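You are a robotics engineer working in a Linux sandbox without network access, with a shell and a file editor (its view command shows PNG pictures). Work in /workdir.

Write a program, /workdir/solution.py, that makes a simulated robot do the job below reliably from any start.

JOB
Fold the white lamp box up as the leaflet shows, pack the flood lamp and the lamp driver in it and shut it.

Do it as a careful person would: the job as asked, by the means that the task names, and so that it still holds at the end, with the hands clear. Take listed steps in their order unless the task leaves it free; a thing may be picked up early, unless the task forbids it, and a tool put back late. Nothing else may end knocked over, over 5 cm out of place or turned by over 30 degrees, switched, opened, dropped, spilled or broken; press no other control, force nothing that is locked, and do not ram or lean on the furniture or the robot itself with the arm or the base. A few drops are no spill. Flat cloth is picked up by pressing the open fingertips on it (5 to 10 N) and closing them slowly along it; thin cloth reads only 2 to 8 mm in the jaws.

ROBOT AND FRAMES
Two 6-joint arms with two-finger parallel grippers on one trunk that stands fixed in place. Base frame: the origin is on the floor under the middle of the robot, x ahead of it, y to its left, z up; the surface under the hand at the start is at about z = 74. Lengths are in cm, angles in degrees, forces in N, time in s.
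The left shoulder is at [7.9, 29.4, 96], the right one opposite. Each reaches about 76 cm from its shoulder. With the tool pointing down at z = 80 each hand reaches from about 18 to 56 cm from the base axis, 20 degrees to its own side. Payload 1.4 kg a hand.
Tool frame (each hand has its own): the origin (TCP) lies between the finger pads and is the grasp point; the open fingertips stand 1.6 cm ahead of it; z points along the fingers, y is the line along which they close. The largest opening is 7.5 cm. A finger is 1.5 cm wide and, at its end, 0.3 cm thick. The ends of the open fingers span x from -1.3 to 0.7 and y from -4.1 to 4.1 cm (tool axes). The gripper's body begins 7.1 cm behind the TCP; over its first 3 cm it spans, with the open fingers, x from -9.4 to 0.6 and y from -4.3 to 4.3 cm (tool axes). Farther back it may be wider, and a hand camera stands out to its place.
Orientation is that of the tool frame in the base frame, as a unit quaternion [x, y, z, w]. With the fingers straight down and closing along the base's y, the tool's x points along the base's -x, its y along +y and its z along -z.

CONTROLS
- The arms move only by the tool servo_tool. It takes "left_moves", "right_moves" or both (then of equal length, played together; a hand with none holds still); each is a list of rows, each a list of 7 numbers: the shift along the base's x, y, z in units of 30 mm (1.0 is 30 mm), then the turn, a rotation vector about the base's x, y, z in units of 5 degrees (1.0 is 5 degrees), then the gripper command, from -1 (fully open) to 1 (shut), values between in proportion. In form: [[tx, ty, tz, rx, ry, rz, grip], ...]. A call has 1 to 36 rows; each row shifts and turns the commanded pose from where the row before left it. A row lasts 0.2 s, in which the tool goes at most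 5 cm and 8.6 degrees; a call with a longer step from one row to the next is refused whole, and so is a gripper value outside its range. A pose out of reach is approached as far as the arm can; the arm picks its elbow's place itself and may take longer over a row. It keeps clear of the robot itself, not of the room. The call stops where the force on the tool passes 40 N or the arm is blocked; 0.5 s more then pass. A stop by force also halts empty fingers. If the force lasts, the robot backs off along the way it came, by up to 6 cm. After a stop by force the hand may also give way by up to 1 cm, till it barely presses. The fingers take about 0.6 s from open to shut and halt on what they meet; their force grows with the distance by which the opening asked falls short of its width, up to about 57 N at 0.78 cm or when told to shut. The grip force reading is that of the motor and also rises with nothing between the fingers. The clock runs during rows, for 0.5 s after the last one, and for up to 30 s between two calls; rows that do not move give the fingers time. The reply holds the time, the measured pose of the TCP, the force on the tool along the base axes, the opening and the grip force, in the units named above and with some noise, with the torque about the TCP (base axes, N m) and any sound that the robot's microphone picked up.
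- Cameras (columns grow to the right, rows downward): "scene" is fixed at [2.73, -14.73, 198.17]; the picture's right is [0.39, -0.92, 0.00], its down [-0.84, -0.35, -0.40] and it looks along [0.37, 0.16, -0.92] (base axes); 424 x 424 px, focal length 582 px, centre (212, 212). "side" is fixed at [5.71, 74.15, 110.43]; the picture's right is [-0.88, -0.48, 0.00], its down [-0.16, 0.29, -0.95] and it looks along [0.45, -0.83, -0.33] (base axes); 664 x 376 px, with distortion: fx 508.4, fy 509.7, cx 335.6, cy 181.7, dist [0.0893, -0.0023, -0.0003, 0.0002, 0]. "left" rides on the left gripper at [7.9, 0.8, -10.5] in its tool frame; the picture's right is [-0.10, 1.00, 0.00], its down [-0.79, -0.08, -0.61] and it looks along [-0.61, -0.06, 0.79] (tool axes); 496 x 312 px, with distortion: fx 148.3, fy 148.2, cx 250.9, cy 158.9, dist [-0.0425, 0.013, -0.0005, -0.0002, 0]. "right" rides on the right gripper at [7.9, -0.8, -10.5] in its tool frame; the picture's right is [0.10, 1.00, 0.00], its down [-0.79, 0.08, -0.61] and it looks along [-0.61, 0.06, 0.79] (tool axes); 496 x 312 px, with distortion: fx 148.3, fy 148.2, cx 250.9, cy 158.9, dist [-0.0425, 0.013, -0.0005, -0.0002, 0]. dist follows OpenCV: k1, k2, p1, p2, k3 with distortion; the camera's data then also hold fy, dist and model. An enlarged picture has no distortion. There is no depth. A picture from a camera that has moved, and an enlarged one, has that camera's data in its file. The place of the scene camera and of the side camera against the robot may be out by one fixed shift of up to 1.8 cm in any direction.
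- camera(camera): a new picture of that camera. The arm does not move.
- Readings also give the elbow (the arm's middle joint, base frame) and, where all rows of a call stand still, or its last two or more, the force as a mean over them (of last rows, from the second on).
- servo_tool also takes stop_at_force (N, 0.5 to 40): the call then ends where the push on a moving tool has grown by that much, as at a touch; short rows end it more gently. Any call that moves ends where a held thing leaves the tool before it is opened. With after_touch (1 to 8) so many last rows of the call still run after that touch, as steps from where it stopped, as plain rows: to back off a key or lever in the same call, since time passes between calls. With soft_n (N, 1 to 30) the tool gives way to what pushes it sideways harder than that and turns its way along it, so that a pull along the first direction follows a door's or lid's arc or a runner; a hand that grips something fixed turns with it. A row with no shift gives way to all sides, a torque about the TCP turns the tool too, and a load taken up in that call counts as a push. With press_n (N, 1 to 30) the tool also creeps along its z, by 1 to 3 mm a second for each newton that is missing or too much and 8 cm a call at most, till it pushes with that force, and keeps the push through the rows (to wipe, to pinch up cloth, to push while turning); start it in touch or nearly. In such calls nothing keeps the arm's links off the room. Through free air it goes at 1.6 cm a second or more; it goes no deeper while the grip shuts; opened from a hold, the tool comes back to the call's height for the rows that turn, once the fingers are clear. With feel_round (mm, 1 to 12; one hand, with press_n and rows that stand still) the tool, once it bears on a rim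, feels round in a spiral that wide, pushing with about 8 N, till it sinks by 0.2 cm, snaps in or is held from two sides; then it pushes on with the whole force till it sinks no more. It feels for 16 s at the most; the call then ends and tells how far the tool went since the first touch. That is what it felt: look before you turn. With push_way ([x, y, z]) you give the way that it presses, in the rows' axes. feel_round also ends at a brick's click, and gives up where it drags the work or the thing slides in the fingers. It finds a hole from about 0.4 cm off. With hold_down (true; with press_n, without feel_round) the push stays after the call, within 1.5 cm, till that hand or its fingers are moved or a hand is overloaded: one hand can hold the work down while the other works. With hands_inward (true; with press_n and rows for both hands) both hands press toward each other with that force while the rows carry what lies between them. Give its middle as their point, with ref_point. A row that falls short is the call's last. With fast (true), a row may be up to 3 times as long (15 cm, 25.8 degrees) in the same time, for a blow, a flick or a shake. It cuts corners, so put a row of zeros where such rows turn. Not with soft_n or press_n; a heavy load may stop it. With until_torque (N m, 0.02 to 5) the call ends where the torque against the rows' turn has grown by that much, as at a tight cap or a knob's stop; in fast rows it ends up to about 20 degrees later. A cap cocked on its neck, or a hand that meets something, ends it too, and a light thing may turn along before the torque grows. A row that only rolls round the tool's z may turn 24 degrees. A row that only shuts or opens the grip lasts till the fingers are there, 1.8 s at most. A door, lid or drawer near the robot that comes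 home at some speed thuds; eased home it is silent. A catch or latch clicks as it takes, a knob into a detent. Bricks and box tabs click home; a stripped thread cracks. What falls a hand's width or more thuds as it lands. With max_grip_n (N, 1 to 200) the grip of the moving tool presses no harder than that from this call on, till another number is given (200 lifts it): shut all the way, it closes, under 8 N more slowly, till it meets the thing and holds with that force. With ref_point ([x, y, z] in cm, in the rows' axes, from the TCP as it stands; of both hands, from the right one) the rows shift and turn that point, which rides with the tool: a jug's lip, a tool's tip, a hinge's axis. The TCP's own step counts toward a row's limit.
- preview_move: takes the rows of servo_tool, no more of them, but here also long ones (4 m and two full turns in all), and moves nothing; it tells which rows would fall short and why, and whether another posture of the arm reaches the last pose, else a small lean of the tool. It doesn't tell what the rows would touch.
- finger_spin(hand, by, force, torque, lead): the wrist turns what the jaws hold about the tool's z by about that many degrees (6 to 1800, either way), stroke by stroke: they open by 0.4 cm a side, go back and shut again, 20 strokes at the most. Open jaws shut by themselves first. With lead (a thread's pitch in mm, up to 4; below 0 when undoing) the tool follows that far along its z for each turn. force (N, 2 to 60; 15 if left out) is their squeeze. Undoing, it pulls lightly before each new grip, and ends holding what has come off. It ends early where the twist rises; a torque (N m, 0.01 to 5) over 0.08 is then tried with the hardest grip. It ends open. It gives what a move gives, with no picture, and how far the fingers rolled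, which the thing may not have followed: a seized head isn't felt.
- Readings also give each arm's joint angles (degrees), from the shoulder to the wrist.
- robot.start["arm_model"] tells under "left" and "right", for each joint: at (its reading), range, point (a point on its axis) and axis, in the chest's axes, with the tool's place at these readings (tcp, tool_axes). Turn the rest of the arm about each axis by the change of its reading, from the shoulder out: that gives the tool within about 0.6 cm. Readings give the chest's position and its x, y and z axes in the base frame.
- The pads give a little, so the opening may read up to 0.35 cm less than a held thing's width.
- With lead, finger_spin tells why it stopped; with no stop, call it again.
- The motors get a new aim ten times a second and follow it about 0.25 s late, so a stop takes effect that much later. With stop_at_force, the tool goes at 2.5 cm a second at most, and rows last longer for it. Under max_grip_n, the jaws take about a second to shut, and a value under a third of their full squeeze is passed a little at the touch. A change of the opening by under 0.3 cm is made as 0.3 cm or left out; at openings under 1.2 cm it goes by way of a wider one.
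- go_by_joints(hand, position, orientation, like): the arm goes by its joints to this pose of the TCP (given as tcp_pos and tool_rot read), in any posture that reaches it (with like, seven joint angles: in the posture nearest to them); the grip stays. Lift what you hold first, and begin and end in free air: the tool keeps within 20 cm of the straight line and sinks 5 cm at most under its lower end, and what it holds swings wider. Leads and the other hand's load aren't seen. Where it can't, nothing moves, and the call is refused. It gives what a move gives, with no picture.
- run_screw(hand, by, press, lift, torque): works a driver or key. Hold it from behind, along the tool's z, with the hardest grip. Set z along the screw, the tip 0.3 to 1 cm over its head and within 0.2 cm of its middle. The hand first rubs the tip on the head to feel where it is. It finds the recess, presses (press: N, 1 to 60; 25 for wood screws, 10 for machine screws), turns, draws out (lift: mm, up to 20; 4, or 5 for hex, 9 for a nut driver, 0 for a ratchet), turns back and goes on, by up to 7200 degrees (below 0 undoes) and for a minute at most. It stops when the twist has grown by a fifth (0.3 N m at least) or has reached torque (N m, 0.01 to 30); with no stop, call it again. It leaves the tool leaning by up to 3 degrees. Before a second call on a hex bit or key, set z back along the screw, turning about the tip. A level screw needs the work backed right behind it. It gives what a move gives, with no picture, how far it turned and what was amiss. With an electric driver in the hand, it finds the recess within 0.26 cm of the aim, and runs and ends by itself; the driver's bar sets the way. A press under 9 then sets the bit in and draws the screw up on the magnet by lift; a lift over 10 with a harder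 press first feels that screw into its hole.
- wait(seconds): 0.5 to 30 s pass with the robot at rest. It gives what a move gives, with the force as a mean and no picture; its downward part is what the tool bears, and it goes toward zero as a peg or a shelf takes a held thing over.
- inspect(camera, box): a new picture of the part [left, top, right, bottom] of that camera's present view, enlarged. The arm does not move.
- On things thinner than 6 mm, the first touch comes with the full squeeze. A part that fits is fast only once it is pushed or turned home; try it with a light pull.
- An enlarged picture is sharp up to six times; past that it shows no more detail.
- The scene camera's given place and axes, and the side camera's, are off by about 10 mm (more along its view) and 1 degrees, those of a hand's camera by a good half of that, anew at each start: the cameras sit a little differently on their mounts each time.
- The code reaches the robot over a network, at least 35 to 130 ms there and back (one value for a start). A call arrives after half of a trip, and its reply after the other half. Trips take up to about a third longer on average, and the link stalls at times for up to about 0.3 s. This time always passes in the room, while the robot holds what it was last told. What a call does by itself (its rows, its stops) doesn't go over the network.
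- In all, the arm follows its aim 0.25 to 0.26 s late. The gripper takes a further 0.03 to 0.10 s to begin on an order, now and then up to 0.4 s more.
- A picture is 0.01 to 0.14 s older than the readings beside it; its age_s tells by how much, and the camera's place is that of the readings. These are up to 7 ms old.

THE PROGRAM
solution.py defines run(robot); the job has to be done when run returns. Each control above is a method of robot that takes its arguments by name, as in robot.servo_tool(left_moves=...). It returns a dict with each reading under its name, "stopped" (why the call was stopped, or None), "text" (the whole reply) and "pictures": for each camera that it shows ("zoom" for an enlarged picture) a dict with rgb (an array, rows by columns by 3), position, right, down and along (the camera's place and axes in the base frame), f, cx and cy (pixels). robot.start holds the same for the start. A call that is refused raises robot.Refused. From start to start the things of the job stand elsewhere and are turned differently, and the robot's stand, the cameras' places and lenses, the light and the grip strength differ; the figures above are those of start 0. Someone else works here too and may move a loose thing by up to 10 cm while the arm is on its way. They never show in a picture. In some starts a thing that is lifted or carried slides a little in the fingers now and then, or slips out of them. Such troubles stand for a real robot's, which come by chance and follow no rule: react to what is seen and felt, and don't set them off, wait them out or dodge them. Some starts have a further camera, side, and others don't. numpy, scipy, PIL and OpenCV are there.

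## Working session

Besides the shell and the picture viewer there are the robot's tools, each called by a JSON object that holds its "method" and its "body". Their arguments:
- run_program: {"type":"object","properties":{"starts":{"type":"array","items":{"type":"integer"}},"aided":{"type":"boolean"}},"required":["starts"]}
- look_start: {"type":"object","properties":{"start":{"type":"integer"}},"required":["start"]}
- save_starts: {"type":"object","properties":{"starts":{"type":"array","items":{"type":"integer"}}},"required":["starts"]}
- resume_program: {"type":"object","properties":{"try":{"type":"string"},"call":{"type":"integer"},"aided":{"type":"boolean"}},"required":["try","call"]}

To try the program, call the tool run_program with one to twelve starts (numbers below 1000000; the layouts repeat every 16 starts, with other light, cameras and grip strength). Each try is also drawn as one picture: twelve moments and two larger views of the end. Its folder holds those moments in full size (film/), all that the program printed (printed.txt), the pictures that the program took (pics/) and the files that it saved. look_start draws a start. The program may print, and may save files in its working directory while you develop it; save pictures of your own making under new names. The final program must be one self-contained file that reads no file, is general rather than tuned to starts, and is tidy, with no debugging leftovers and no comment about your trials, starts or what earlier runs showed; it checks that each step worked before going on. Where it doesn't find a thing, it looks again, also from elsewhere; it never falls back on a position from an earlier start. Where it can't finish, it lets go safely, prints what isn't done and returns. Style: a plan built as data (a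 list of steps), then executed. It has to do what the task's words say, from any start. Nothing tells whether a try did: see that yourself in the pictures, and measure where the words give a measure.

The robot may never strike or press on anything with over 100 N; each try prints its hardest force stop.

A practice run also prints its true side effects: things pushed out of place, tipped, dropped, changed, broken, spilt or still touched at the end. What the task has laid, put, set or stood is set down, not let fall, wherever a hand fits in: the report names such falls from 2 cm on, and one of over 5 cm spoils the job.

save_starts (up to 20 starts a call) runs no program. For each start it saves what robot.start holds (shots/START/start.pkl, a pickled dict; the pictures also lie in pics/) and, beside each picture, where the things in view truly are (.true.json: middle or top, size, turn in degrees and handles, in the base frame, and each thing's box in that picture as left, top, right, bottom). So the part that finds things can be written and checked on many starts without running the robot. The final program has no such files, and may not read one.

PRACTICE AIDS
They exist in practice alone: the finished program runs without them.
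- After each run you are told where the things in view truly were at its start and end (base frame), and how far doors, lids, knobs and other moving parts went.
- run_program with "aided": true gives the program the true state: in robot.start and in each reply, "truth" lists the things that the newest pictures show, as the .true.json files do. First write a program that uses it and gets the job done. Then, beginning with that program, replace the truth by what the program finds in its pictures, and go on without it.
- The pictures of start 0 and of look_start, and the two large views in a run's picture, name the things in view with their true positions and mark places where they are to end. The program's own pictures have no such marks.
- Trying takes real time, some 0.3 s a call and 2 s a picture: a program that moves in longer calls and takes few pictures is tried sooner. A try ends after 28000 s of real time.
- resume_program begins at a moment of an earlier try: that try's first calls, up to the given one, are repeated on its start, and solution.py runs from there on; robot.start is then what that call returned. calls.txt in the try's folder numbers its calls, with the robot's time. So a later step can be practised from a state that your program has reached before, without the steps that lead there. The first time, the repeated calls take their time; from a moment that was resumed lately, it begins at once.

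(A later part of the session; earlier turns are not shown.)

```bash
cd /workdir; python dev/lg.py 058_start127 | cut -c1-260 | tail -50; cat src/c_model.py src/d_view.py src/d_witems.py
```

```text
325:660s l[-0.3 18.9 16. ] r[-13.9 -27. 16. ] box 37.7 5.7 17 t0 front=90 back=90 lid=11 tuck=66 lfe=90 lbe=90 lw=88 lo=90 lt=90 li=90 rfe=90 rbe=90 rw=88 ro=90 rt=94 ri=86
327:660s SAW (37.9,5.6,16.4) err -0.3 -0.2 -1.0 0.021/0.69! 0.001/0.76 
327:660s DO 32 set the box square before the robot 
328:667s l[-5.6 3.3 7.7] r[-15. -36.9 16.1] lid=7
329:671s l[-5.2 2.7 3.9] box 38.4 6.2 18 t11 front=88 lid=10
330:675s l[-3.5 -2.6 9.2] box 40.6 0.6 2 t0 
331:678s l[-1.1 11.3 12.7] r[-13.9 -26.7 15.9] 
333:678s SAW (40.4,0.7,2.6) err -0.8 -0.0 0.2 0.000/0.83 
333:678s DO 32 shut the lid 
335:678s SAW (40.5,0.8,2.8) err -0.7 0.1 0.4 0.000/0.83 
336:683s l[-1.6 16. 22.3] r[5.7 -1.1 13.7]e[-0.5 -0.1 -0.4] 
337:685s l[0.4 -1.4 19.2] 
338:688s l[-0.7 -1. 13.6]e[0.8 0. 0.6] lid=20 tuck=110
339:689s r[3.9 -1.3 13.7]e[0.6 -0.3 0.2] 
340:693s l[-4.4 -0.9 7.4] r[-1.4 -1.2 9.2]e[0.5 -0.1 0.2] lid=68 tuck=106
341:695s l[-8.2 -0.6 8.7] tuck=104
342:697s l[-5.8 18.3 13.9] 
343:699s r[-2.3 -1.6 5.7]e[0.2 -0.6 -0.8]F[0 -2 8] lid=91 tuck=88
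345:707s r[-1.9 -18.1 14. ] 
346:710s l[-7.1 23.6 15.9] r[-9.7 -24.3 16. ] 
348:710s SAW (40.5,0.8,2.9) err -0.6 0.1 0.5 0.000/0.77 
348:710s ALL DONE 
CARD = 0.2
HALF_WIDTH, HALF_LENGTH, HEIGHT = 5.1, 8.58, 6.19
EAR_HINGE, WING_HINGE, LID_DEPTH = 8.35, 7.75, 9.93


def mirrored(points, sx=1, sy=1):
    return [(sx * x, sy * y) for x, y in points]


def symmetric(half):
    return half + mirrored(half[::-1], sy=-1)


def cut_pattern():
    """The flat blank: for each panel its parent, a point on its crease, its outward way and its outline."""
    ear = [(5.3, 8.35), (5.3, 12.5), (5.7, 12.93), (9.6, 12.93), (11.05, 10.45), (11.15, 8.35)]
    wing = [(11.5, 7.75), (11.8, 9.2), (12.6, 10.5), (14.1, 12.1), (15.8, 12.98), (19.05, 12.98), (20.9, 7.75)]
    corner = [(24.55 + 2.3 * sin(a), 5.03 + 2.3 * cos(a)) for a in (0, 30, 60, 90)]
    notch = [(-11.27, 1.05), (-10.53, 0.74), (-10.22, 0.0)]
    panels = {
        'floor': (None, None, None, symmetric([(-5.1, 8.58), (5.1, 8.58)])),
        'back': ('floor', (5.1, 0), (1, 0), symmetric([(5.1, 8.35), (11.3, 8.35)])),
        'front': ('floor', (-5.1, 0), (-1, 0), symmetric([(-5.1, 8.35), (-11.27, 8.35)] + notch)),
        'lid': ('back', (11.3, 0), (1, 0), symmetric([(11.3, 7.75), (21.23, 7.75)])),
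        'tuck': ('lid', (21.23, 0), (1, 0), symmetric([(21.23, 7.33)] + corner))}
    for side, name in NAME.items():
        for part, parent, crease, outline in (
                ('front ear', 'front', 8.35, mirrored(ear, sx=-1)),
                ('back ear', 'back', 8.35, ear),
                ('wing', 'lid', 7.75, wing),
                ('outer', 'floor', 8.58, [(5.2, 8.58), (5.2, 14.77), (-5.2, 14.77), (-5.2, 8.58)]),
                ('top', name + ' outer', 14.77, [(4.9, 14.77), (4.9, 15.26), (-4.9, 15.26), (-4.9, 14.77)]),
                ('inner', name + ' top', 15.26, [(4.9, 15.26), (4.65, 21.15), (-4.65, 21.15), (-4.9, 15.26)])):
            panels[f'{name} {part}'] = (parent, (0, side * crease), (0, side), mirrored(outline, sy=side))
    return panels


PANELS = cut_pattern()


def folded(angles):
    """For each panel, the turn and the shift that take it from the flat blank to its place in the box frame."""
    places = {'floor': (np.eye(3), np.zeros(3))}
    for name, (parent, point, way, _) in list(PANELS.items())[1:]:
        point, fold = vec(*point, CARD / 2), turn(way[1] * angles[name], -way[0] * angles[name])
        axes, shift = places[parent]
        places[name] = axes @ fold, axes @ (point - fold @ point) + shift
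    return places


def on_panel(angles, name, point):
    """Where a point given in the flat blank has got to."""
    axes, shift = folded(angles)[name]
    return np.asarray(point, float) @ axes.T + shift


def rim(name, spacing):
    """Points along a panel's outline in the flat blank, with the outward direction at each."""
    outline = np.array(PANELS[name][3], float)
    sense = np.sign(cv2.contourArea(outline.astype(np.float32), True))
    points, ways = [], []
    for a, b in zip(outline, np.roll(outline, -1, axis=0)):
        length = np.linalg.norm(b - a)
        count = int(round(length / spacing))
        points += [(*(a + (b - a) * (k + 0.5) / count), CARD / 2) for k in range(count)]
        ways += [(sense * (b[1] - a[1]) / max(length, 1e-6), sense * (a[0] - b[0]) / max(length, 1e-6), 0)] * count
    return np.reshape(points, (-1, 3)), np.reshape(ways, (-1, 3))


def on_blank(points, margin=0.0):
    """Which of these points of the box frame lie on the flat blank, or within margin of it."""
    outlines = [np.float32(panel[3]) for panel in PANELS.values()]
    return np.array([max(cv2.pointPolygonTest(o, (float(p[0]), float(p[1])), True) for o in outlines) >= -margin for p in points])


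def blank_outline():
    points, ways = map(np.vstack, zip(*(rim(name, 0.35) for name in PANELS)))
    free = ~on_blank(points + 0.6 * ways, 0.4)
    return points[free], ways[free]


OUTLINE, OUTWARD = blank_outline()
MIDDLE = np.array([5.0, 0.0, 0.0])


class View:
    """A picture with its camera. axes holds the picture's right, down and viewing direction as columns."""

    def __init__(self, picture):
        self.rgb = np.asarray(picture['rgb'], np.float32)
        self.place = vec(*picture['position'])
        self.axes = Rotation.from_matrix(np.array([picture[k] for k in ('right', 'down', 'along')], float).T).as_matrix()
        self.focal = vec(picture['f'], picture.get('fy') or picture['f'])
        self.centre = vec(picture['cx'], picture['cy'])
        self.lens = vec(*picture['dist']) if picture.get('dist') is not None else np.zeros(5)
        red, green, _ = cv2.split(cv2.GaussianBlur(self.rgb, (0, 0), 0.8))
        self.green = (green - red) / (green + red + 6)
        self.light = self.rgb[..., 0].copy()
        self.clear = np.ones(self.light.shape, np.float32)

    def nudged(self, change):
        """The camera's place and axes after a small shift and turn."""
        return self.place + change[:3], turn(*change[3:6]) @ self.axes

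    def project(self, points, camera=None):
        """Pixel positions; far outside the picture for what lies behind or beside the camera."""
        place, axes = camera or (self.place, self.axes)
        local = (points - place) @ axes
        depth = np.maximum(local[..., 2], 0.4 * np.linalg.norm(local[..., :2], axis=-1) + 1e-6)
        x, y = local[..., 0] / depth, local[..., 1] / depth
        k1, k2, p1, p2, k3 = self.lens
        r2 = x * x + y * y
        scale = 1 + r2 * (k1 + r2 * (k2 + r2 * k3))
        bent = np.stack([x * scale + 2 * p1 * x * y + p2 * (r2 + 2 * x * x), y * scale + p1 * (r2 + 2 * y * y) + 2 * p2 * x * y], -1)
        return bent * self.focal + self.centre

    def on_level(self, pixels, z):
        """The points at height z that show at these pixels."""
        flat = cv2.undistortPoints(((pixels - self.centre) / self.focal).reshape(-1, 1, 2), np.eye(3), self.lens)
        rays = np.insert(flat.reshape(pixels.shape), 2, 1, axis=-1) @ self.axes.T
        return self.place + rays * (z - self.place[2]) / np.minimum(rays[..., 2:], -1e-3)

    @staticmethod
    def read(image, pixels):
        """Values at pixel positions, 0 outside the picture."""
        grid = (pixels.reshape(len(pixels), -1, 2) - 0.5).astype(np.float32)
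        return cv2.remap(image, grid[..., 0], grid[..., 1], cv2.INTER_LINEAR).reshape(pixels.shape[:-1] + image.shape[2:])

    def card(self):
        """1 where the picture shows something white, -1 where it shows the green table, else 0."""
        table = self.green > 0.14
        white = (self.green < 0.07) & (self.light > 0.6 * np.percentile(self.light, 97))
        return (white.astype(np.float32) - table) * self.clear


def table_grid(cell, xs=(0.0, 90.0), ys=(-66.0, 66.0), z=TABLE):
    x, y = np.meshgrid(np.arange(*xs, cell), np.arange(*ys, cell), indexing='ij')
    return np.stack([x, y, np.full_like(x, z)], -1)


def search_blank(view):
    """The best place for the flat blank in one picture, over all places and headings, and its score."""
    cell, half = 0.5, 52
    grid = table_grid(cell, (-10, 76), (-62, 62))
    seen = view.read(view.card(), view.project(grid))
    best = (0.0, None)
    for yaw in range(-180, 180, 3):
        shape = np.zeros((2 * half + 1, 2 * half + 1), np.uint8)
        for panel in PANELS.values():
            corners = (np.c_[panel[3], np.zeros(len(panel[3]))] - MIDDLE) @ turn(z=yaw).T / cell + half
            cv2.fillPoly(shape, [np.int32(corners[:, 1::-1].round())], 1)
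        inside = shape - cv2.erode(shape, np.ones((15, 15)))
        outside = cv2.dilate(shape, np.ones((11, 11))) - shape
        scores = [cv2.matchTemplate(seen, np.float32(band / band.sum()), cv2.TM_CCORR) for band in (inside, outside)]
        score = np.minimum(scores[0], -scores[1])
        i, j = np.unravel_index(np.argmax(score), score.shape)
        if score[i, j] > best[0]:
            best = (float(score[i, j]), Frame(*(grid[i + half, j + half] - turn(z=yaw) @ MIDDLE)[:2], yaw))
    return best


def image_normals(view, points, outward, along, camera):
    """Pixel positions of edge points, and the unit direction across the edge, pointing outward."""
    pixels = view.project(points, camera)
    tangent = view.project(points + 0.05 * along, camera) - pixels
    normal = np.c_[tangent[:, 1], -tangent[:, 0]] / (np.linalg.norm(tangent, axis=1)[:, None] + 1e-9)
    return pixels, normal * np.sign(np.sum((view.project(points + 0.05 * outward, camera) - pixels) * normal, axis=1))[:, None]


def fit_outline(view, blank):
    """Moves the camera till the flat blank's outline lies on the edges between card and table.

    Returns the camera's place and axes in the blank's frame, or None if too little of the outline fits.
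    """
    points, outward = blank.to_base(OUTLINE), OUTWARD @ blank.axes.T
    change, index = np.zeros(6), np.arange(len(points))
    for reach in (18, 12, 8, 5, 3, 3):
        pixels, normal = image_normals(view, points, outward, np.cross([0, 0, 1], outward), view.nudged(change))
        steps = np.arange(-reach - 4, reach + 4.1, 0.5)
        line = pixels[:, None] + normal[:, None] * steps[:, None]
        light, green, clear = (view.read(image, line) for image in (view.light, view.green, view.clear))
        drop = (light[:, 5:-11] - light[:, 11:-5]) / (light[:, :-16] + 20)
        drop *= (green[:, 16:] > 0.12) & (green[:, :-16] < 0.08) & (clear[:, 16:] * clear[:, :-16] > 0.99)
        best = np.argmax(drop * (1 - 0.5 * np.abs(steps[8:-8]) / reach), axis=1)
        found = drop[index, best] > 0.25
        if found.sum() < 60:
            return None
        near = np.arange(-5, 6)
        slope = np.maximum(light[index[:, None], best[:, None] + 7 + near] - light[index[:, None], best[:, None] + 9 + near], 0) ** 2
        target = pixels + normal * (steps[8:-8][best] + 0.5 * slope @ near / (slope.sum(axis=1) + 1e-9))[:, None]

        def misfit(c):
            across = np.sum((view.project(points[found], view.nudged(c)) - target[found]) * normal[found], axis=1)
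            return np.r_[across, c * vec(0.3, 0.3, 0.3, 0.1, 0.1, 0.1)]
        result = least_squares(misfit, change, loss='cauchy', f_scale=max(0.4, reach / 8))
        change = result.x
    if np.sum(np.abs(result.fun[:-6]) < 0.7) < max(110, 0.8 * found.sum()):
        return None
    place, axes = view.nudged(change)
    return blank.from_base(place), blank.axes.T @ axes


LAMP, DRIVER = 'flood lamp', 'lamp driver'
SIZE = {LAMP: vec(5.6, 5.0, 2.4), DRIVER: vec(7.0, 3.2, 1.8)}
ROUNDING = {LAMP: 0.55, DRIVER: 0.25}
COMPASS = np.array([(cos(a), sin(a)) for a in range(0, 360, 15)])


class Item(NamedTuple):
    """The lamp or the driver as seen: its place, its size along that frame's axes, and how badly that fits."""
    frame: Frame
    size: np.ndarray
    misfit: float


def fit_item(view, name, size, reach, middle, scale):
    """Fits a rounded block to a silhouette, given by how far it reaches in each direction of the picture."""
    core = corners((-0.5, 0.5), (-0.5, 0.5), (0, 1)) * (size - 2 * ROUNDING[name]) + [0, 0, ROUNDING[name]]

    def misfit(values):
        return ((view.project(Frame(*values).to_base(core)) @ COMPASS.T).max(axis=0) - reach) / scale + ROUNDING[name]
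    result = min((least_squares(misfit, [*middle[:2], yaw], x_scale=[1, 1, 15], max_nfev=12) for yaw in (0, 60, 120)),
                 key=lambda fit: fit.cost)
    return Item(Frame(*result.x), size, float(np.sqrt(np.mean(result.fun ** 2))))


def spot_of(view, pixel):
    """The point just above the table that shows at this pixel, and the pixels to a cm there."""
    middle = view.on_level(pixel, TABLE + 1)
    return middle, view.focal[0] / ((middle - view.place) @ view.axes[:, 2])


def solid_things(view, white):
    """What is neither table nor card, which is at least this white. The sides of things mirror some of the table's green."""
    table, span = np.float32(view.green > 0.14), (int(view.focal[0] / 3),) * 2
    plain = view.green < np.maximum(0.11, 0.56 * cv2.blur(view.green * table, span) / (cv2.blur(table, span) + 0.01))
    bright = plain & (view.light > white * np.percentile(view.light, 99))
    _, labels, stats, middles = cv2.connectedComponentsWithStats(np.uint8(bright), connectivity=4)
    large = [k for k in np.flatnonzero(stats[1:, 4] > 30) + 1 if stats[k, 4] > 30 * spot_of(view, middles[k])[1] ** 2]
    grain = np.ones((1 + 2 * int(1 + view.focal[0] / 300),) * 2, np.uint8)
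    solid = plain & (cv2.dilate(np.uint8(np.isin(labels, large)), grain) == 0)
    return cv2.morphologyEx(np.uint8(solid), cv2.MORPH_OPEN, grain) | (view.clear == 0)


def find_items(view):
    """The lamp and the driver, by name, as far as this picture shows them."""
    found, by_table = {}, cv2.dilate(np.float32(view.green > 0.14), np.ones((7, 7)))
    for contour in (contour for white in (0.55, 0.75)
                    for contour in cv2.findContours(solid_things(view, white), cv2.RETR_LIST, cv2.CHAIN_APPROX_NONE)[0]):
        pixels = contour[:, 0] + 0.5
        reach = (pixels @ COMPASS.T).max(axis=0) + 0.3
        middle, scale = spot_of(view, (pixels.min(axis=0) + pixels.max(axis=0)) / 2)
        if not (4 < (reach[:12] + reach[12:]).max() / scale < 16 and 8 < middle[0] < 65 and -64 < middle[1] < 54) \
                or cv2.contourArea(contour, True) > 0 or view.read(view.clear, pixels).min() < 0.7 \
                or pixels.min() < 1 or np.any(pixels.max(axis=0) > np.array(view.light.shape[::-1]) - 1):
            continue
        name, item = min(((name, fit_item(view, name, SIZE[name], reach, middle, scale)) for name in SIZE), key=lambda fit: fit[1].misfit)
        item = item._replace(misfit=item.misfit * (2 - view.read(by_table, pixels).mean()))
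        if item.misfit < (found[name].misfit if name in found else 0.2 + 0.5 / scale):
            found[name] = item
    return found
```

View /workdir/runs/058_start127/film.png

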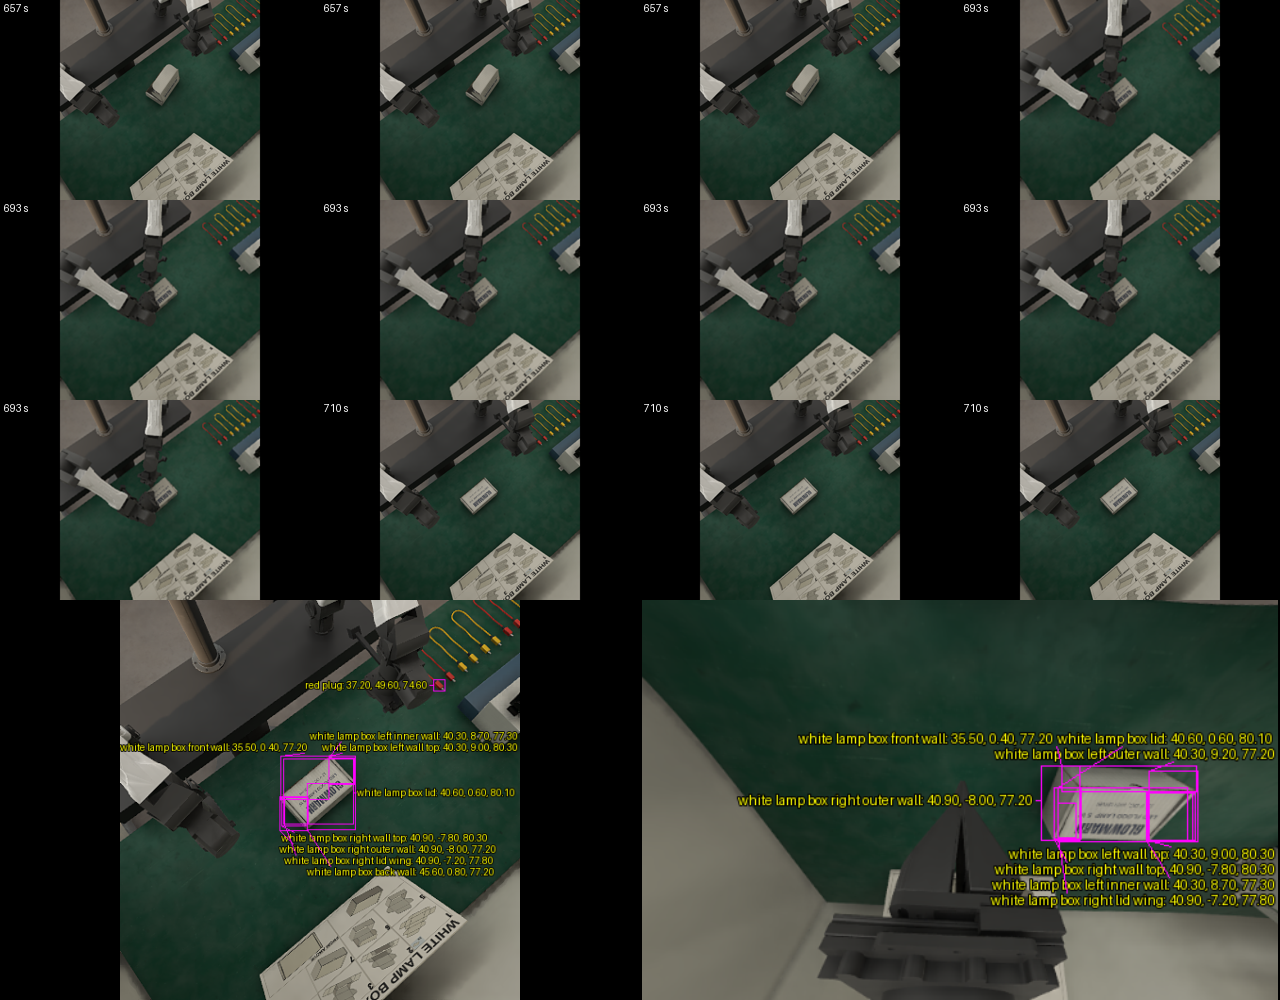

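```bash
cd /workdir; cat src/e_eyes.py src/e_track.py
```

```text
TOUCH_LEVEL = TABLE - 0.3
FINGER = ((1.6, -0.5, 0.27), (-1.0, -3.1, 0.7), (-2.6, -5.2, 1.3), (-4.3, -9.0, 2.0), (-7.0, -9.8, 2.5))


def hand_parts(gap, whole):
    """Convex pieces of a hand in its tool frame: those its own camera sees, or the whole of it."""
    parts = [np.vstack([corners((x, 0.6), (k * gap / 2, k * (gap / 2 + thick)), (z,)) for z, x, thick in pair])
             for k in (1, -1) for pair in zip(FINGER, FINGER[1:])]
    parts.append(corners((-9.8, 0.8), (-4.8, 4.8), (-5.6, -9.5)))
    if whole:
        parts += [corners((-7.6, -1.1), (-3.3, 3.3), (-9, -21)), corners((-2, 8), (-1.4, 1.4), (-11.4, -13)),
                  corners((7, 10.8), (-2.2, 2.2), (-10, -13.7))]
    return parts


class HandCamera:
    """A hand's camera: its mount as told, and what has been learned about the mount's error."""

    def __init__(self, arm, picture):
        view = View(picture)
        self.arm, self.error = arm, np.zeros(6)
        self.place, self.axes = (view.place - arm.place) @ arm.axes, arm.axes.T @ view.axes

    def mount(self, error):
        return self.place + error[:3], turn(*error[3:]) @ self.axes

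    def joints(self, view):
        """The arm's joint readings when this picture was taken."""
        axes = view.axes @ self.axes.T
        return inverse(self.arm.side, view.place - axes @ self.place, axes)[0]

    def pose(self, joints, joint_errors, mount_error):
        place, axes = forward(self.arm.side, joints + joint_errors)[:2]
        mount_place, mount_axes = self.mount(mount_error)
        return place + axes @ mount_place, axes @ mount_axes


class Eyes:
    """Takes pictures, learns the errors of joints and camera mounts from them, and finds things."""

    def __init__(self, robot, arms):
        self.robot, self.arms = robot, arms
        self.cameras = {side: HandCamera(arms[side], robot.start['pictures'][NAME[side]]) for side in NAME}
        self.sightings, self.blanks, self.touches = [], [], []

    def look(self, side, part=None):
        """A new picture of a hand's camera, placed where the camera truly is, with the hands masked."""
        camera = self.cameras[side]
        if part:
            view = View(self.robot.inspect(camera=NAME[side], box=part)['pictures']['zoom'])
        else:
            view = View(self.robot.camera(camera=NAME[side])['pictures'][NAME[side]])
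        view.side, view.joints = side, camera.joints(view)
        self.place(view)
        for arm in self.arms.values():
            self.mask(view, arm, whole=arm.side != side)
        return view

    def place(self, view):
        camera = self.cameras[view.side]
        view.place, view.axes = camera.pose(view.joints, camera.arm.errors, camera.error)

    @staticmethod
    def mask(view, arm, whole):
        place, axes, joints, _ = forward(arm.side, (arm.joints if whole else view.joints) + arm.errors)
        parts = [part @ axes.T + place for part in hand_parts(arm.gap, whole)]
        if whole:
            cube = corners(*[(-3.6, 3.6)] * 3)
            parts += [cube + a + (b - a) * t for a, b in zip(joints[2:4], joints[3:5]) for t in np.linspace(0, 1, 6)]
        hidden = np.zeros(view.light.shape, np.uint8)
        for part in parts:
            if np.max((part - view.place) @ view.axes[:, 2] / np.linalg.norm(part - view.place, axis=1)) > 0.4:
                cv2.fillConvexPoly(hidden, cv2.convexHull(np.int32(view.project(part))), 1)
        view.clear[cv2.dilate(hidden, np.ones((7, 7))) > 0] = 0

    def find_blank(self, views, guess=None):
        """The flat blank's place from pictures taken while it lay still. Each of them also calibrates its arm."""
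        seen = []
        for view in views:
            fit = guess and fit_outline(view, guess)
            if not fit:
                score, rough = search_blank(view)
                fit = score > 0.25 and fit_outline(view, rough)
            if fit:
                axes = view.axes @ fit[1].T
                yaw = np.degrees(np.arctan2(axes[1, 0], axes[0, 0]))
                guess = Frame(*(view.place - turn(z=yaw) @ fit[0])[:2], yaw)
                seen.append((view.side, view.joints, *fit, len(self.blanks)))
        if not seen:
            return None
        self.sightings += seen
        self.blanks.append(vec(guess.x, guess.y, guess.yaw))
        self.calibrate()
        for view in views:
            self.place(view)
        return Frame(*self.blanks[-1])

    def felt(self, sides):
        """These hands' fingertips bear on the table, which tells how high they truly are."""
        for side in sides:
            arm = self.arms[side]
            if arm.force[2] > 3.5 and abs(arm.pose().tip[2] - TOUCH_LEVEL) < 1:
                self.touches.append((side, arm.joints))
        self.calibrate()

    def calibrate(self):
        spread = vec(1.0, 1.5, 1.5, 2.0, 2.0, 3.0, 0.4, 0.4, 0.4, 0.4, 0.4, 0.4)

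        def misfit(values):
            errors, blanks = dict(zip(NAME, values[:24].reshape(2, 12))), [Frame(*b) for b in values[24:].reshape(-1, 3)]
            terms = [errors[side] / spread for side in NAME]
            for side, joints, place, axes, when in self.sightings:
                told_place, told_axes = self.cameras[side].pose(joints, errors[side][:6], errors[side][6:])
                terms += [(blanks[when].to_base(place) - told_place) / 0.18, turn_of(blanks[when].axes @ axes @ told_axes.T) / 0.35]
            for side, joints in self.touches:
                place, axes = forward(side, joints + errors[side][:6])[:2]
                terms.append(((place + axes @ TIP)[2:] - TOUCH_LEVEL) / 0.08)
            return np.concatenate(terms)
        first = np.concatenate([np.r_[self.arms[side].errors, self.cameras[side].error] for side in NAME] + self.blanks)
        result = least_squares(misfit, first, loss='soft_l1', f_scale=2.0, max_nfev=12)
        for side, errors in zip(NAME, result.x[:24].reshape(2, 12)):
            self.arms[side].correct(errors[:6])
            self.cameras[side].error = errors[6:]
        self.blanks = list(result.x[24:].reshape(-1, 3))


NAMES = list(PANELS)
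CREASES = NAMES[1:]
SPACING, TURNS = 0.4, 12
CAMERA_SPREAD = vec(0.25, 0.25, 0.25, 0.5, 0.5, 0.5)


def panel_rims():
    """Points along all cut edges and creases of the flat blank: place, direction, panel, and whether on that panel's crease."""
    rows = []
    for index, name in enumerate(NAMES):
        for point, way in zip(*rim(name, SPACING)):
            beyond = [other for other in NAMES if other != name
                      and cv2.pointPolygonTest(np.float32(PANELS[other][3]), tuple(map(float, (point + 0.08 * way)[:2])), False) > 0]
            if not any(PANELS[other][0] == name for other in beyond):
                rows.append((point, np.cross([0, 0, 1], way), index, PANELS[name][0] in beyond))
    return tuple(map(np.array, zip(*rows)))


def panel_map():
    """For each square millimetre of the flat blank, the number of its panel."""
    numbers = np.full((600, 600), -1, np.int16)
    for index, name in enumerate(NAMES):
        cv2.fillPoly(numbers, [np.int32(np.round(np.array(PANELS[name][3])[:, ::-1] * 10 + 300))], index)
    return numbers


RIM, ALONG_RIM, RIM_PANEL, ON_CREASE = panel_rims()
PANEL_MAP = panel_map()
BORDER, BORDER_PANEL = map(np.concatenate, zip(*(
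    ([(*(a + (b - a) * share), CARD / 2) for a, b in zip(outline, np.roll(outline, -1, axis=0)) for share in (0, 1 / 3, 2 / 3)], [index] * 3 * len(outline))
    for index, outline in enumerate(np.array(panel[3]) for panel in PANELS.values()))))


class Shape:
    """The box in the base frame, for a state: x, y, heading and the angles of all creases."""

    def __init__(self, state):
        box, places = Frame(*state[:3]), folded(dict(zip(CREASES, state[3:])))
        self.axes = box.axes @ np.array([places[name][0] for name in NAMES])
        self.shifts = box.to_base([places[name][1] for name in NAMES])
        self.points = self.placed(RIM, RIM_PANEL)
        self.sharp = ~ON_CREASE | (np.abs(np.r_[0, state[3:]][RIM_PANEL]) > 25)

    def placed(self, points, panels):
        return np.einsum('nij,nj->ni', self.axes[panels], points) + self.shifts[panels]

    def visible(self, eye):
        """Which rim points no other panel hides."""
        local = (np.vstack([eye, self.points])[None] - self.shifts[:, None]) @ self.axes - [0, 0, CARD / 2]
        rays = local[:, 1:] - local[:, :1]
        share = -local[:, :1, 2] / (rays[..., 2] + 1e-9)
        panel, point = np.nonzero((share > 0) & (share < 1 - 0.45 / np.linalg.norm(self.points - eye, axis=1)))
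        cells = np.clip((local[panel, 0, :2] + share[panel, point, None] * rays[panel, point, :2]) * 10 + 300.5, 0, 599).astype(int)
        seen = self.sharp.copy()
        seen[point[(PANEL_MAP[cells[:, 0], cells[:, 1]] == panel) & (panel != RIM_PANEL[point])]] = False
        return seen


def edge_filters():
    y, x = np.mgrid[-8:9, -8:9]
    for angle in np.arange(TURNS) * 180 / TURNS:
        along, across = x * cos(angle) + y * sin(angle), y * cos(angle) - x * sin(angle)
        kernel = across * np.exp(-0.5 * (along / 3) ** 2 - 0.5 * across ** 2)
        yield np.float32(2 * kernel / np.abs(kernel).sum())


class Evidence:
    """What a picture says about the box: its straight edges in each direction, and where something white hides the table."""

    def __init__(self, view, table, box):
        self.view, self.nudge = view, np.zeros(6)
        self.scale = view.focal[0] / min(np.linalg.norm(view.place - box.origin) ** 2 / 25, 25)
        white = np.percentile(view.light, 97)
        shade = np.log(view.light + 0.2 * white)
        steps = np.array([np.abs(cv2.filter2D(shade, -1, kernel)) for kernel in edge_filters()])
        steps = np.maximum(steps - 0.6 * steps.max(axis=0), 0) * 2.5
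        faint = max(0.03, 5 * np.median(steps.max(axis=0)[view.light > 0.5 * white]))
        self.edges = np.log1p((steps / faint) ** 2).clip(0, 6).astype(np.float32)
        self.near_edge = np.array([cv2.GaussianBlur(cv2.dilate(np.minimum(layer / 1.4, 1), np.ones((3, 3))), (0, 0), 0.8) for layer in self.edges])
        height, width = view.light.shape
        pixels = np.dstack(np.meshgrid(np.arange(2.0, width, 4), np.arange(2.0, height, 4)))
        rooms = [View.read(table.room_ahead if z > TABLE else table.room, table.cells(view.on_level(pixels, z)) + 0.5)
                 for z in np.linspace(TABLE, min(TABLE + 12, view.place[2]), 5)]
        on_table = cv2.resize(np.min(rooms, axis=0), (width, height)) > 1.5
        green = view.green - np.median(view.green[view.light > 0.8 * white])
        self.hiding = (np.float32((green < 0.05) & (view.light > 0.35 * white) & on_table) - (green > 0.12)) * view.clear

    def trace(self, shape):
        """The visible rim points: their numbers, pixels, direction in the picture, apparent length in cm and pixels to a cm."""
        camera = self.view.nudged(self.nudge)
        index = np.flatnonzero(shape.visible(camera[0]))
        pixels = self.view.project(shape.points[index], camera)
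        inside = self.view.read(self.view.clear, np.vstack([pixels, [0, 0]]))[:-1] > 0.99
        index, pixels = index[inside], pixels[inside]
        ways = self.view.project(shape.placed(RIM[index] + 0.1 * ALONG_RIM[index], RIM_PANEL[index]), camera) - pixels
        rays = shape.points[index] - camera[0]
        scale = self.view.focal[0] / np.linalg.norm(rays, axis=1)
        facing = np.abs(np.sum(shape.axes[RIM_PANEL[index], :, 2] * rays, axis=1)) / np.linalg.norm(rays, axis=1)
        length = SPACING * np.minimum(np.linalg.norm(ways, axis=1) * 10 / scale, 1) * np.minimum(0.5 + 4 * facing, 1)
        return index, pixels, np.degrees(np.arctan2(ways[:, 1], ways[:, 0])), length, scale

    @staticmethod
    def read(layers, pixels, directions):
        layer = np.round(directions * TURNS / 180).astype(int) % TURNS
        return layers[layer, np.clip(pixels[..., 1].astype(int), 0, layers.shape[1] - 1), np.clip(pixels[..., 0].astype(int), 0, layers.shape[2] - 1)]

    def silhouette(self, shape):
        border = np.int32((self.view.project(shape.placed(BORDER, BORDER_PANEL), self.view.nudged(self.nudge)) - 0.5) * 16)
        covered = np.zeros(self.hiding.shape, np.uint8)
        for index in range(len(NAMES)):
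            cv2.fillPoly(covered, [border[BORDER_PANEL == index]], 1, shift=4)
        return covered

    def score(self, shape):
        """How well the shape agrees with the picture, in cm of edge."""
        _, pixels, directions, length, _ = self.trace(shape)
        edges = length @ (self.read(self.near_edge, pixels, directions) - 0.35)
        return edges + cv2.sumElems(cv2.bitwise_and(self.hiding, self.hiding, mask=self.silhouette(shape)))[0] / self.scale ** 2

    def matches(self, shape, reach):
        """For each visible rim point with an edge within reach (cm): its number, that edge's pixel, its normal and its weight."""
        index, pixels, directions, length, scale = self.trace(shape)
        normals, shares = np.c_[-sin(directions), cos(directions)], np.linspace(-1, 1, 31)
        line = pixels[:, None] + normals[:, None] * (np.maximum(reach * scale, 2.5)[:, None] * shares)[..., None]
        edges = self.read(self.edges, line, directions[:, None])
        best = np.argmax(edges * (1 - 0.6 * np.abs(shares)), axis=1)
        rows = np.arange(len(index))
        near = edges ** 4 * (np.linalg.norm(line - line[rows, best, None], axis=2) < 1.6) + 1e-9
        targets = np.sum(line * near[..., None], axis=1) / near.sum(axis=1)[:, None]
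        found = edges[rows, best] > 0.7
        return index[found], targets[found], (normals / np.hypot(0.6, 0.12 * scale)[:, None])[found], length[found] / 2.5


class Fit:
    """Fits the state of the box to some pictures."""

    def __init__(self, views, table, expected, spread):
        self.pictures = [Evidence(view, table, Frame(*expected[:3])) for view in views]
        self.expected, self.spread, self.state = expected, spread, expected.copy()

    def score(self, state):
        shape = Shape(state)
        return sum(picture.score(shape) for picture in self.pictures) - np.sum(np.log1p(((state - self.expected) / self.spread) ** 2))

    def choose(self, changes):
        best = max(changes, key=lambda change: self.score(self.state + change))
        self.state = self.state + best
        return best.any()

    def shift(self, sizes):
        """Moves and turns the whole box, in ever smaller steps."""
        for size in sizes:
            steps = np.eye(len(self.state))[:3] * vec(size, size, 4 * size)[:, None]
            for _ in range(8):
                if not self.choose([0 * steps[0], *steps, *-steps]):
                    break

    def scan(self, name, angles):
        number = 3 + CREASES.index(name)
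        self.choose(np.outer(np.r_[0, angles - self.state[number]], np.eye(len(self.state))[number]))

    def refine(self, reaches):
        """Least squares on the distances between rims and edges, with the cameras allowed to be a little off."""
        start, count = self.state.copy(), len(self.state)
        middle = np.r_[np.where(np.abs(start - self.expected) < 2 * self.spread, self.expected, start), np.zeros(6 * len(self.pictures))]
        spread = np.r_[self.spread, np.tile(CAMERA_SPREAD, len(self.pictures))]
        for reach in reaches:
            shape = Shape(self.state)
            matches = [picture.matches(shape, reach) for picture in self.pictures]

            def misfit(values):
                points = Shape(values[:count]).points
                return np.concatenate([np.sum((picture.view.project(points[index], picture.view.nudged(nudge)) - targets) * normals, axis=1)
                                       for picture, nudge, (index, targets, normals, _) in zip(self.pictures, values[count:].reshape(-1, 6), matches)])
            values = np.r_[self.state, np.ravel([picture.nudge for picture in self.pictures])]
            errors, lengths = misfit(values), np.concatenate([match[3] for match in matches])
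            slopes = np.array([misfit(values + 0.01 * step) - errors for step in np.diag(spread)]).T * 100
            change, off = np.zeros(len(values)), (values - middle) / spread
            for _ in range(6):
                weights = lengths / (1 + ((errors + slopes @ change) / max(1.2, 3 * reach)) ** 2)
                change = -np.linalg.solve(slopes.T * weights @ slopes + np.eye(len(values)), slopes.T * weights @ errors + off)
            values += change * spread
            self.state = values[:count]
            for picture, nudge in zip(self.pictures, values[count:].reshape(-1, 6)):
                picture.nudge = nudge

    def settle(self, starts, loose):
        """From states that are about in the right place to the exact one. The loose creases are tried at every angle."""
        def scan():
            for name in loose:
                self.scan(name, np.arange(-30 * ('ear' in name), 125, 5))
        found = []
        for self.state in starts:
            self.shift((2, 1, 0.5))
            scan()
            found.append(self.state)
        self.state = max(found, key=self.score)
        self.refine((1, 0.6))
        scan()
        self.refine((0.5, 0.3))

    def search(self, start):
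        """The rough state of a box that may be far from where it was expected."""
        self.spread, found = np.r_[8, 8, 30, self.spread[3:]], []
        for yaw in (0, -25, 25, -50, 50):
            self.state = start + yaw * np.eye(len(start))[2]
            self.shift((8, 4, 2))
            found.append(self.state)
        return max(found, key=self.score)

    def shares(self):
        """The share of the silhouette that lies on bare table, and the share of the visible rims that lies on edges."""
        shape, inside, lengths, on_edges = Shape(self.state), [], [], []
        for picture in self.pictures:
            _, pixels, directions, length, _ = picture.trace(shape)
            inside += list(picture.hiding[cv2.erode(picture.silhouette(shape), np.ones((3, 3))) > 0])
            lengths += list(length)
            on_edges += list(picture.read(picture.near_edge, pixels, directions))
        return (np.sum(np.less(inside, 0)) + 1) / (np.count_nonzero(inside) + 1), np.dot(lengths, on_edges) / (sum(lengths) + 10)

    def agrees(self):
        on_table, on_edges = self.shares()
        as_expected = np.all(np.abs(self.state - self.expected)[:3] < (1.2, 1.2, 5))
        return on_table < 0.015 and on_edges > (0.42 if as_expected else 0.54)
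```

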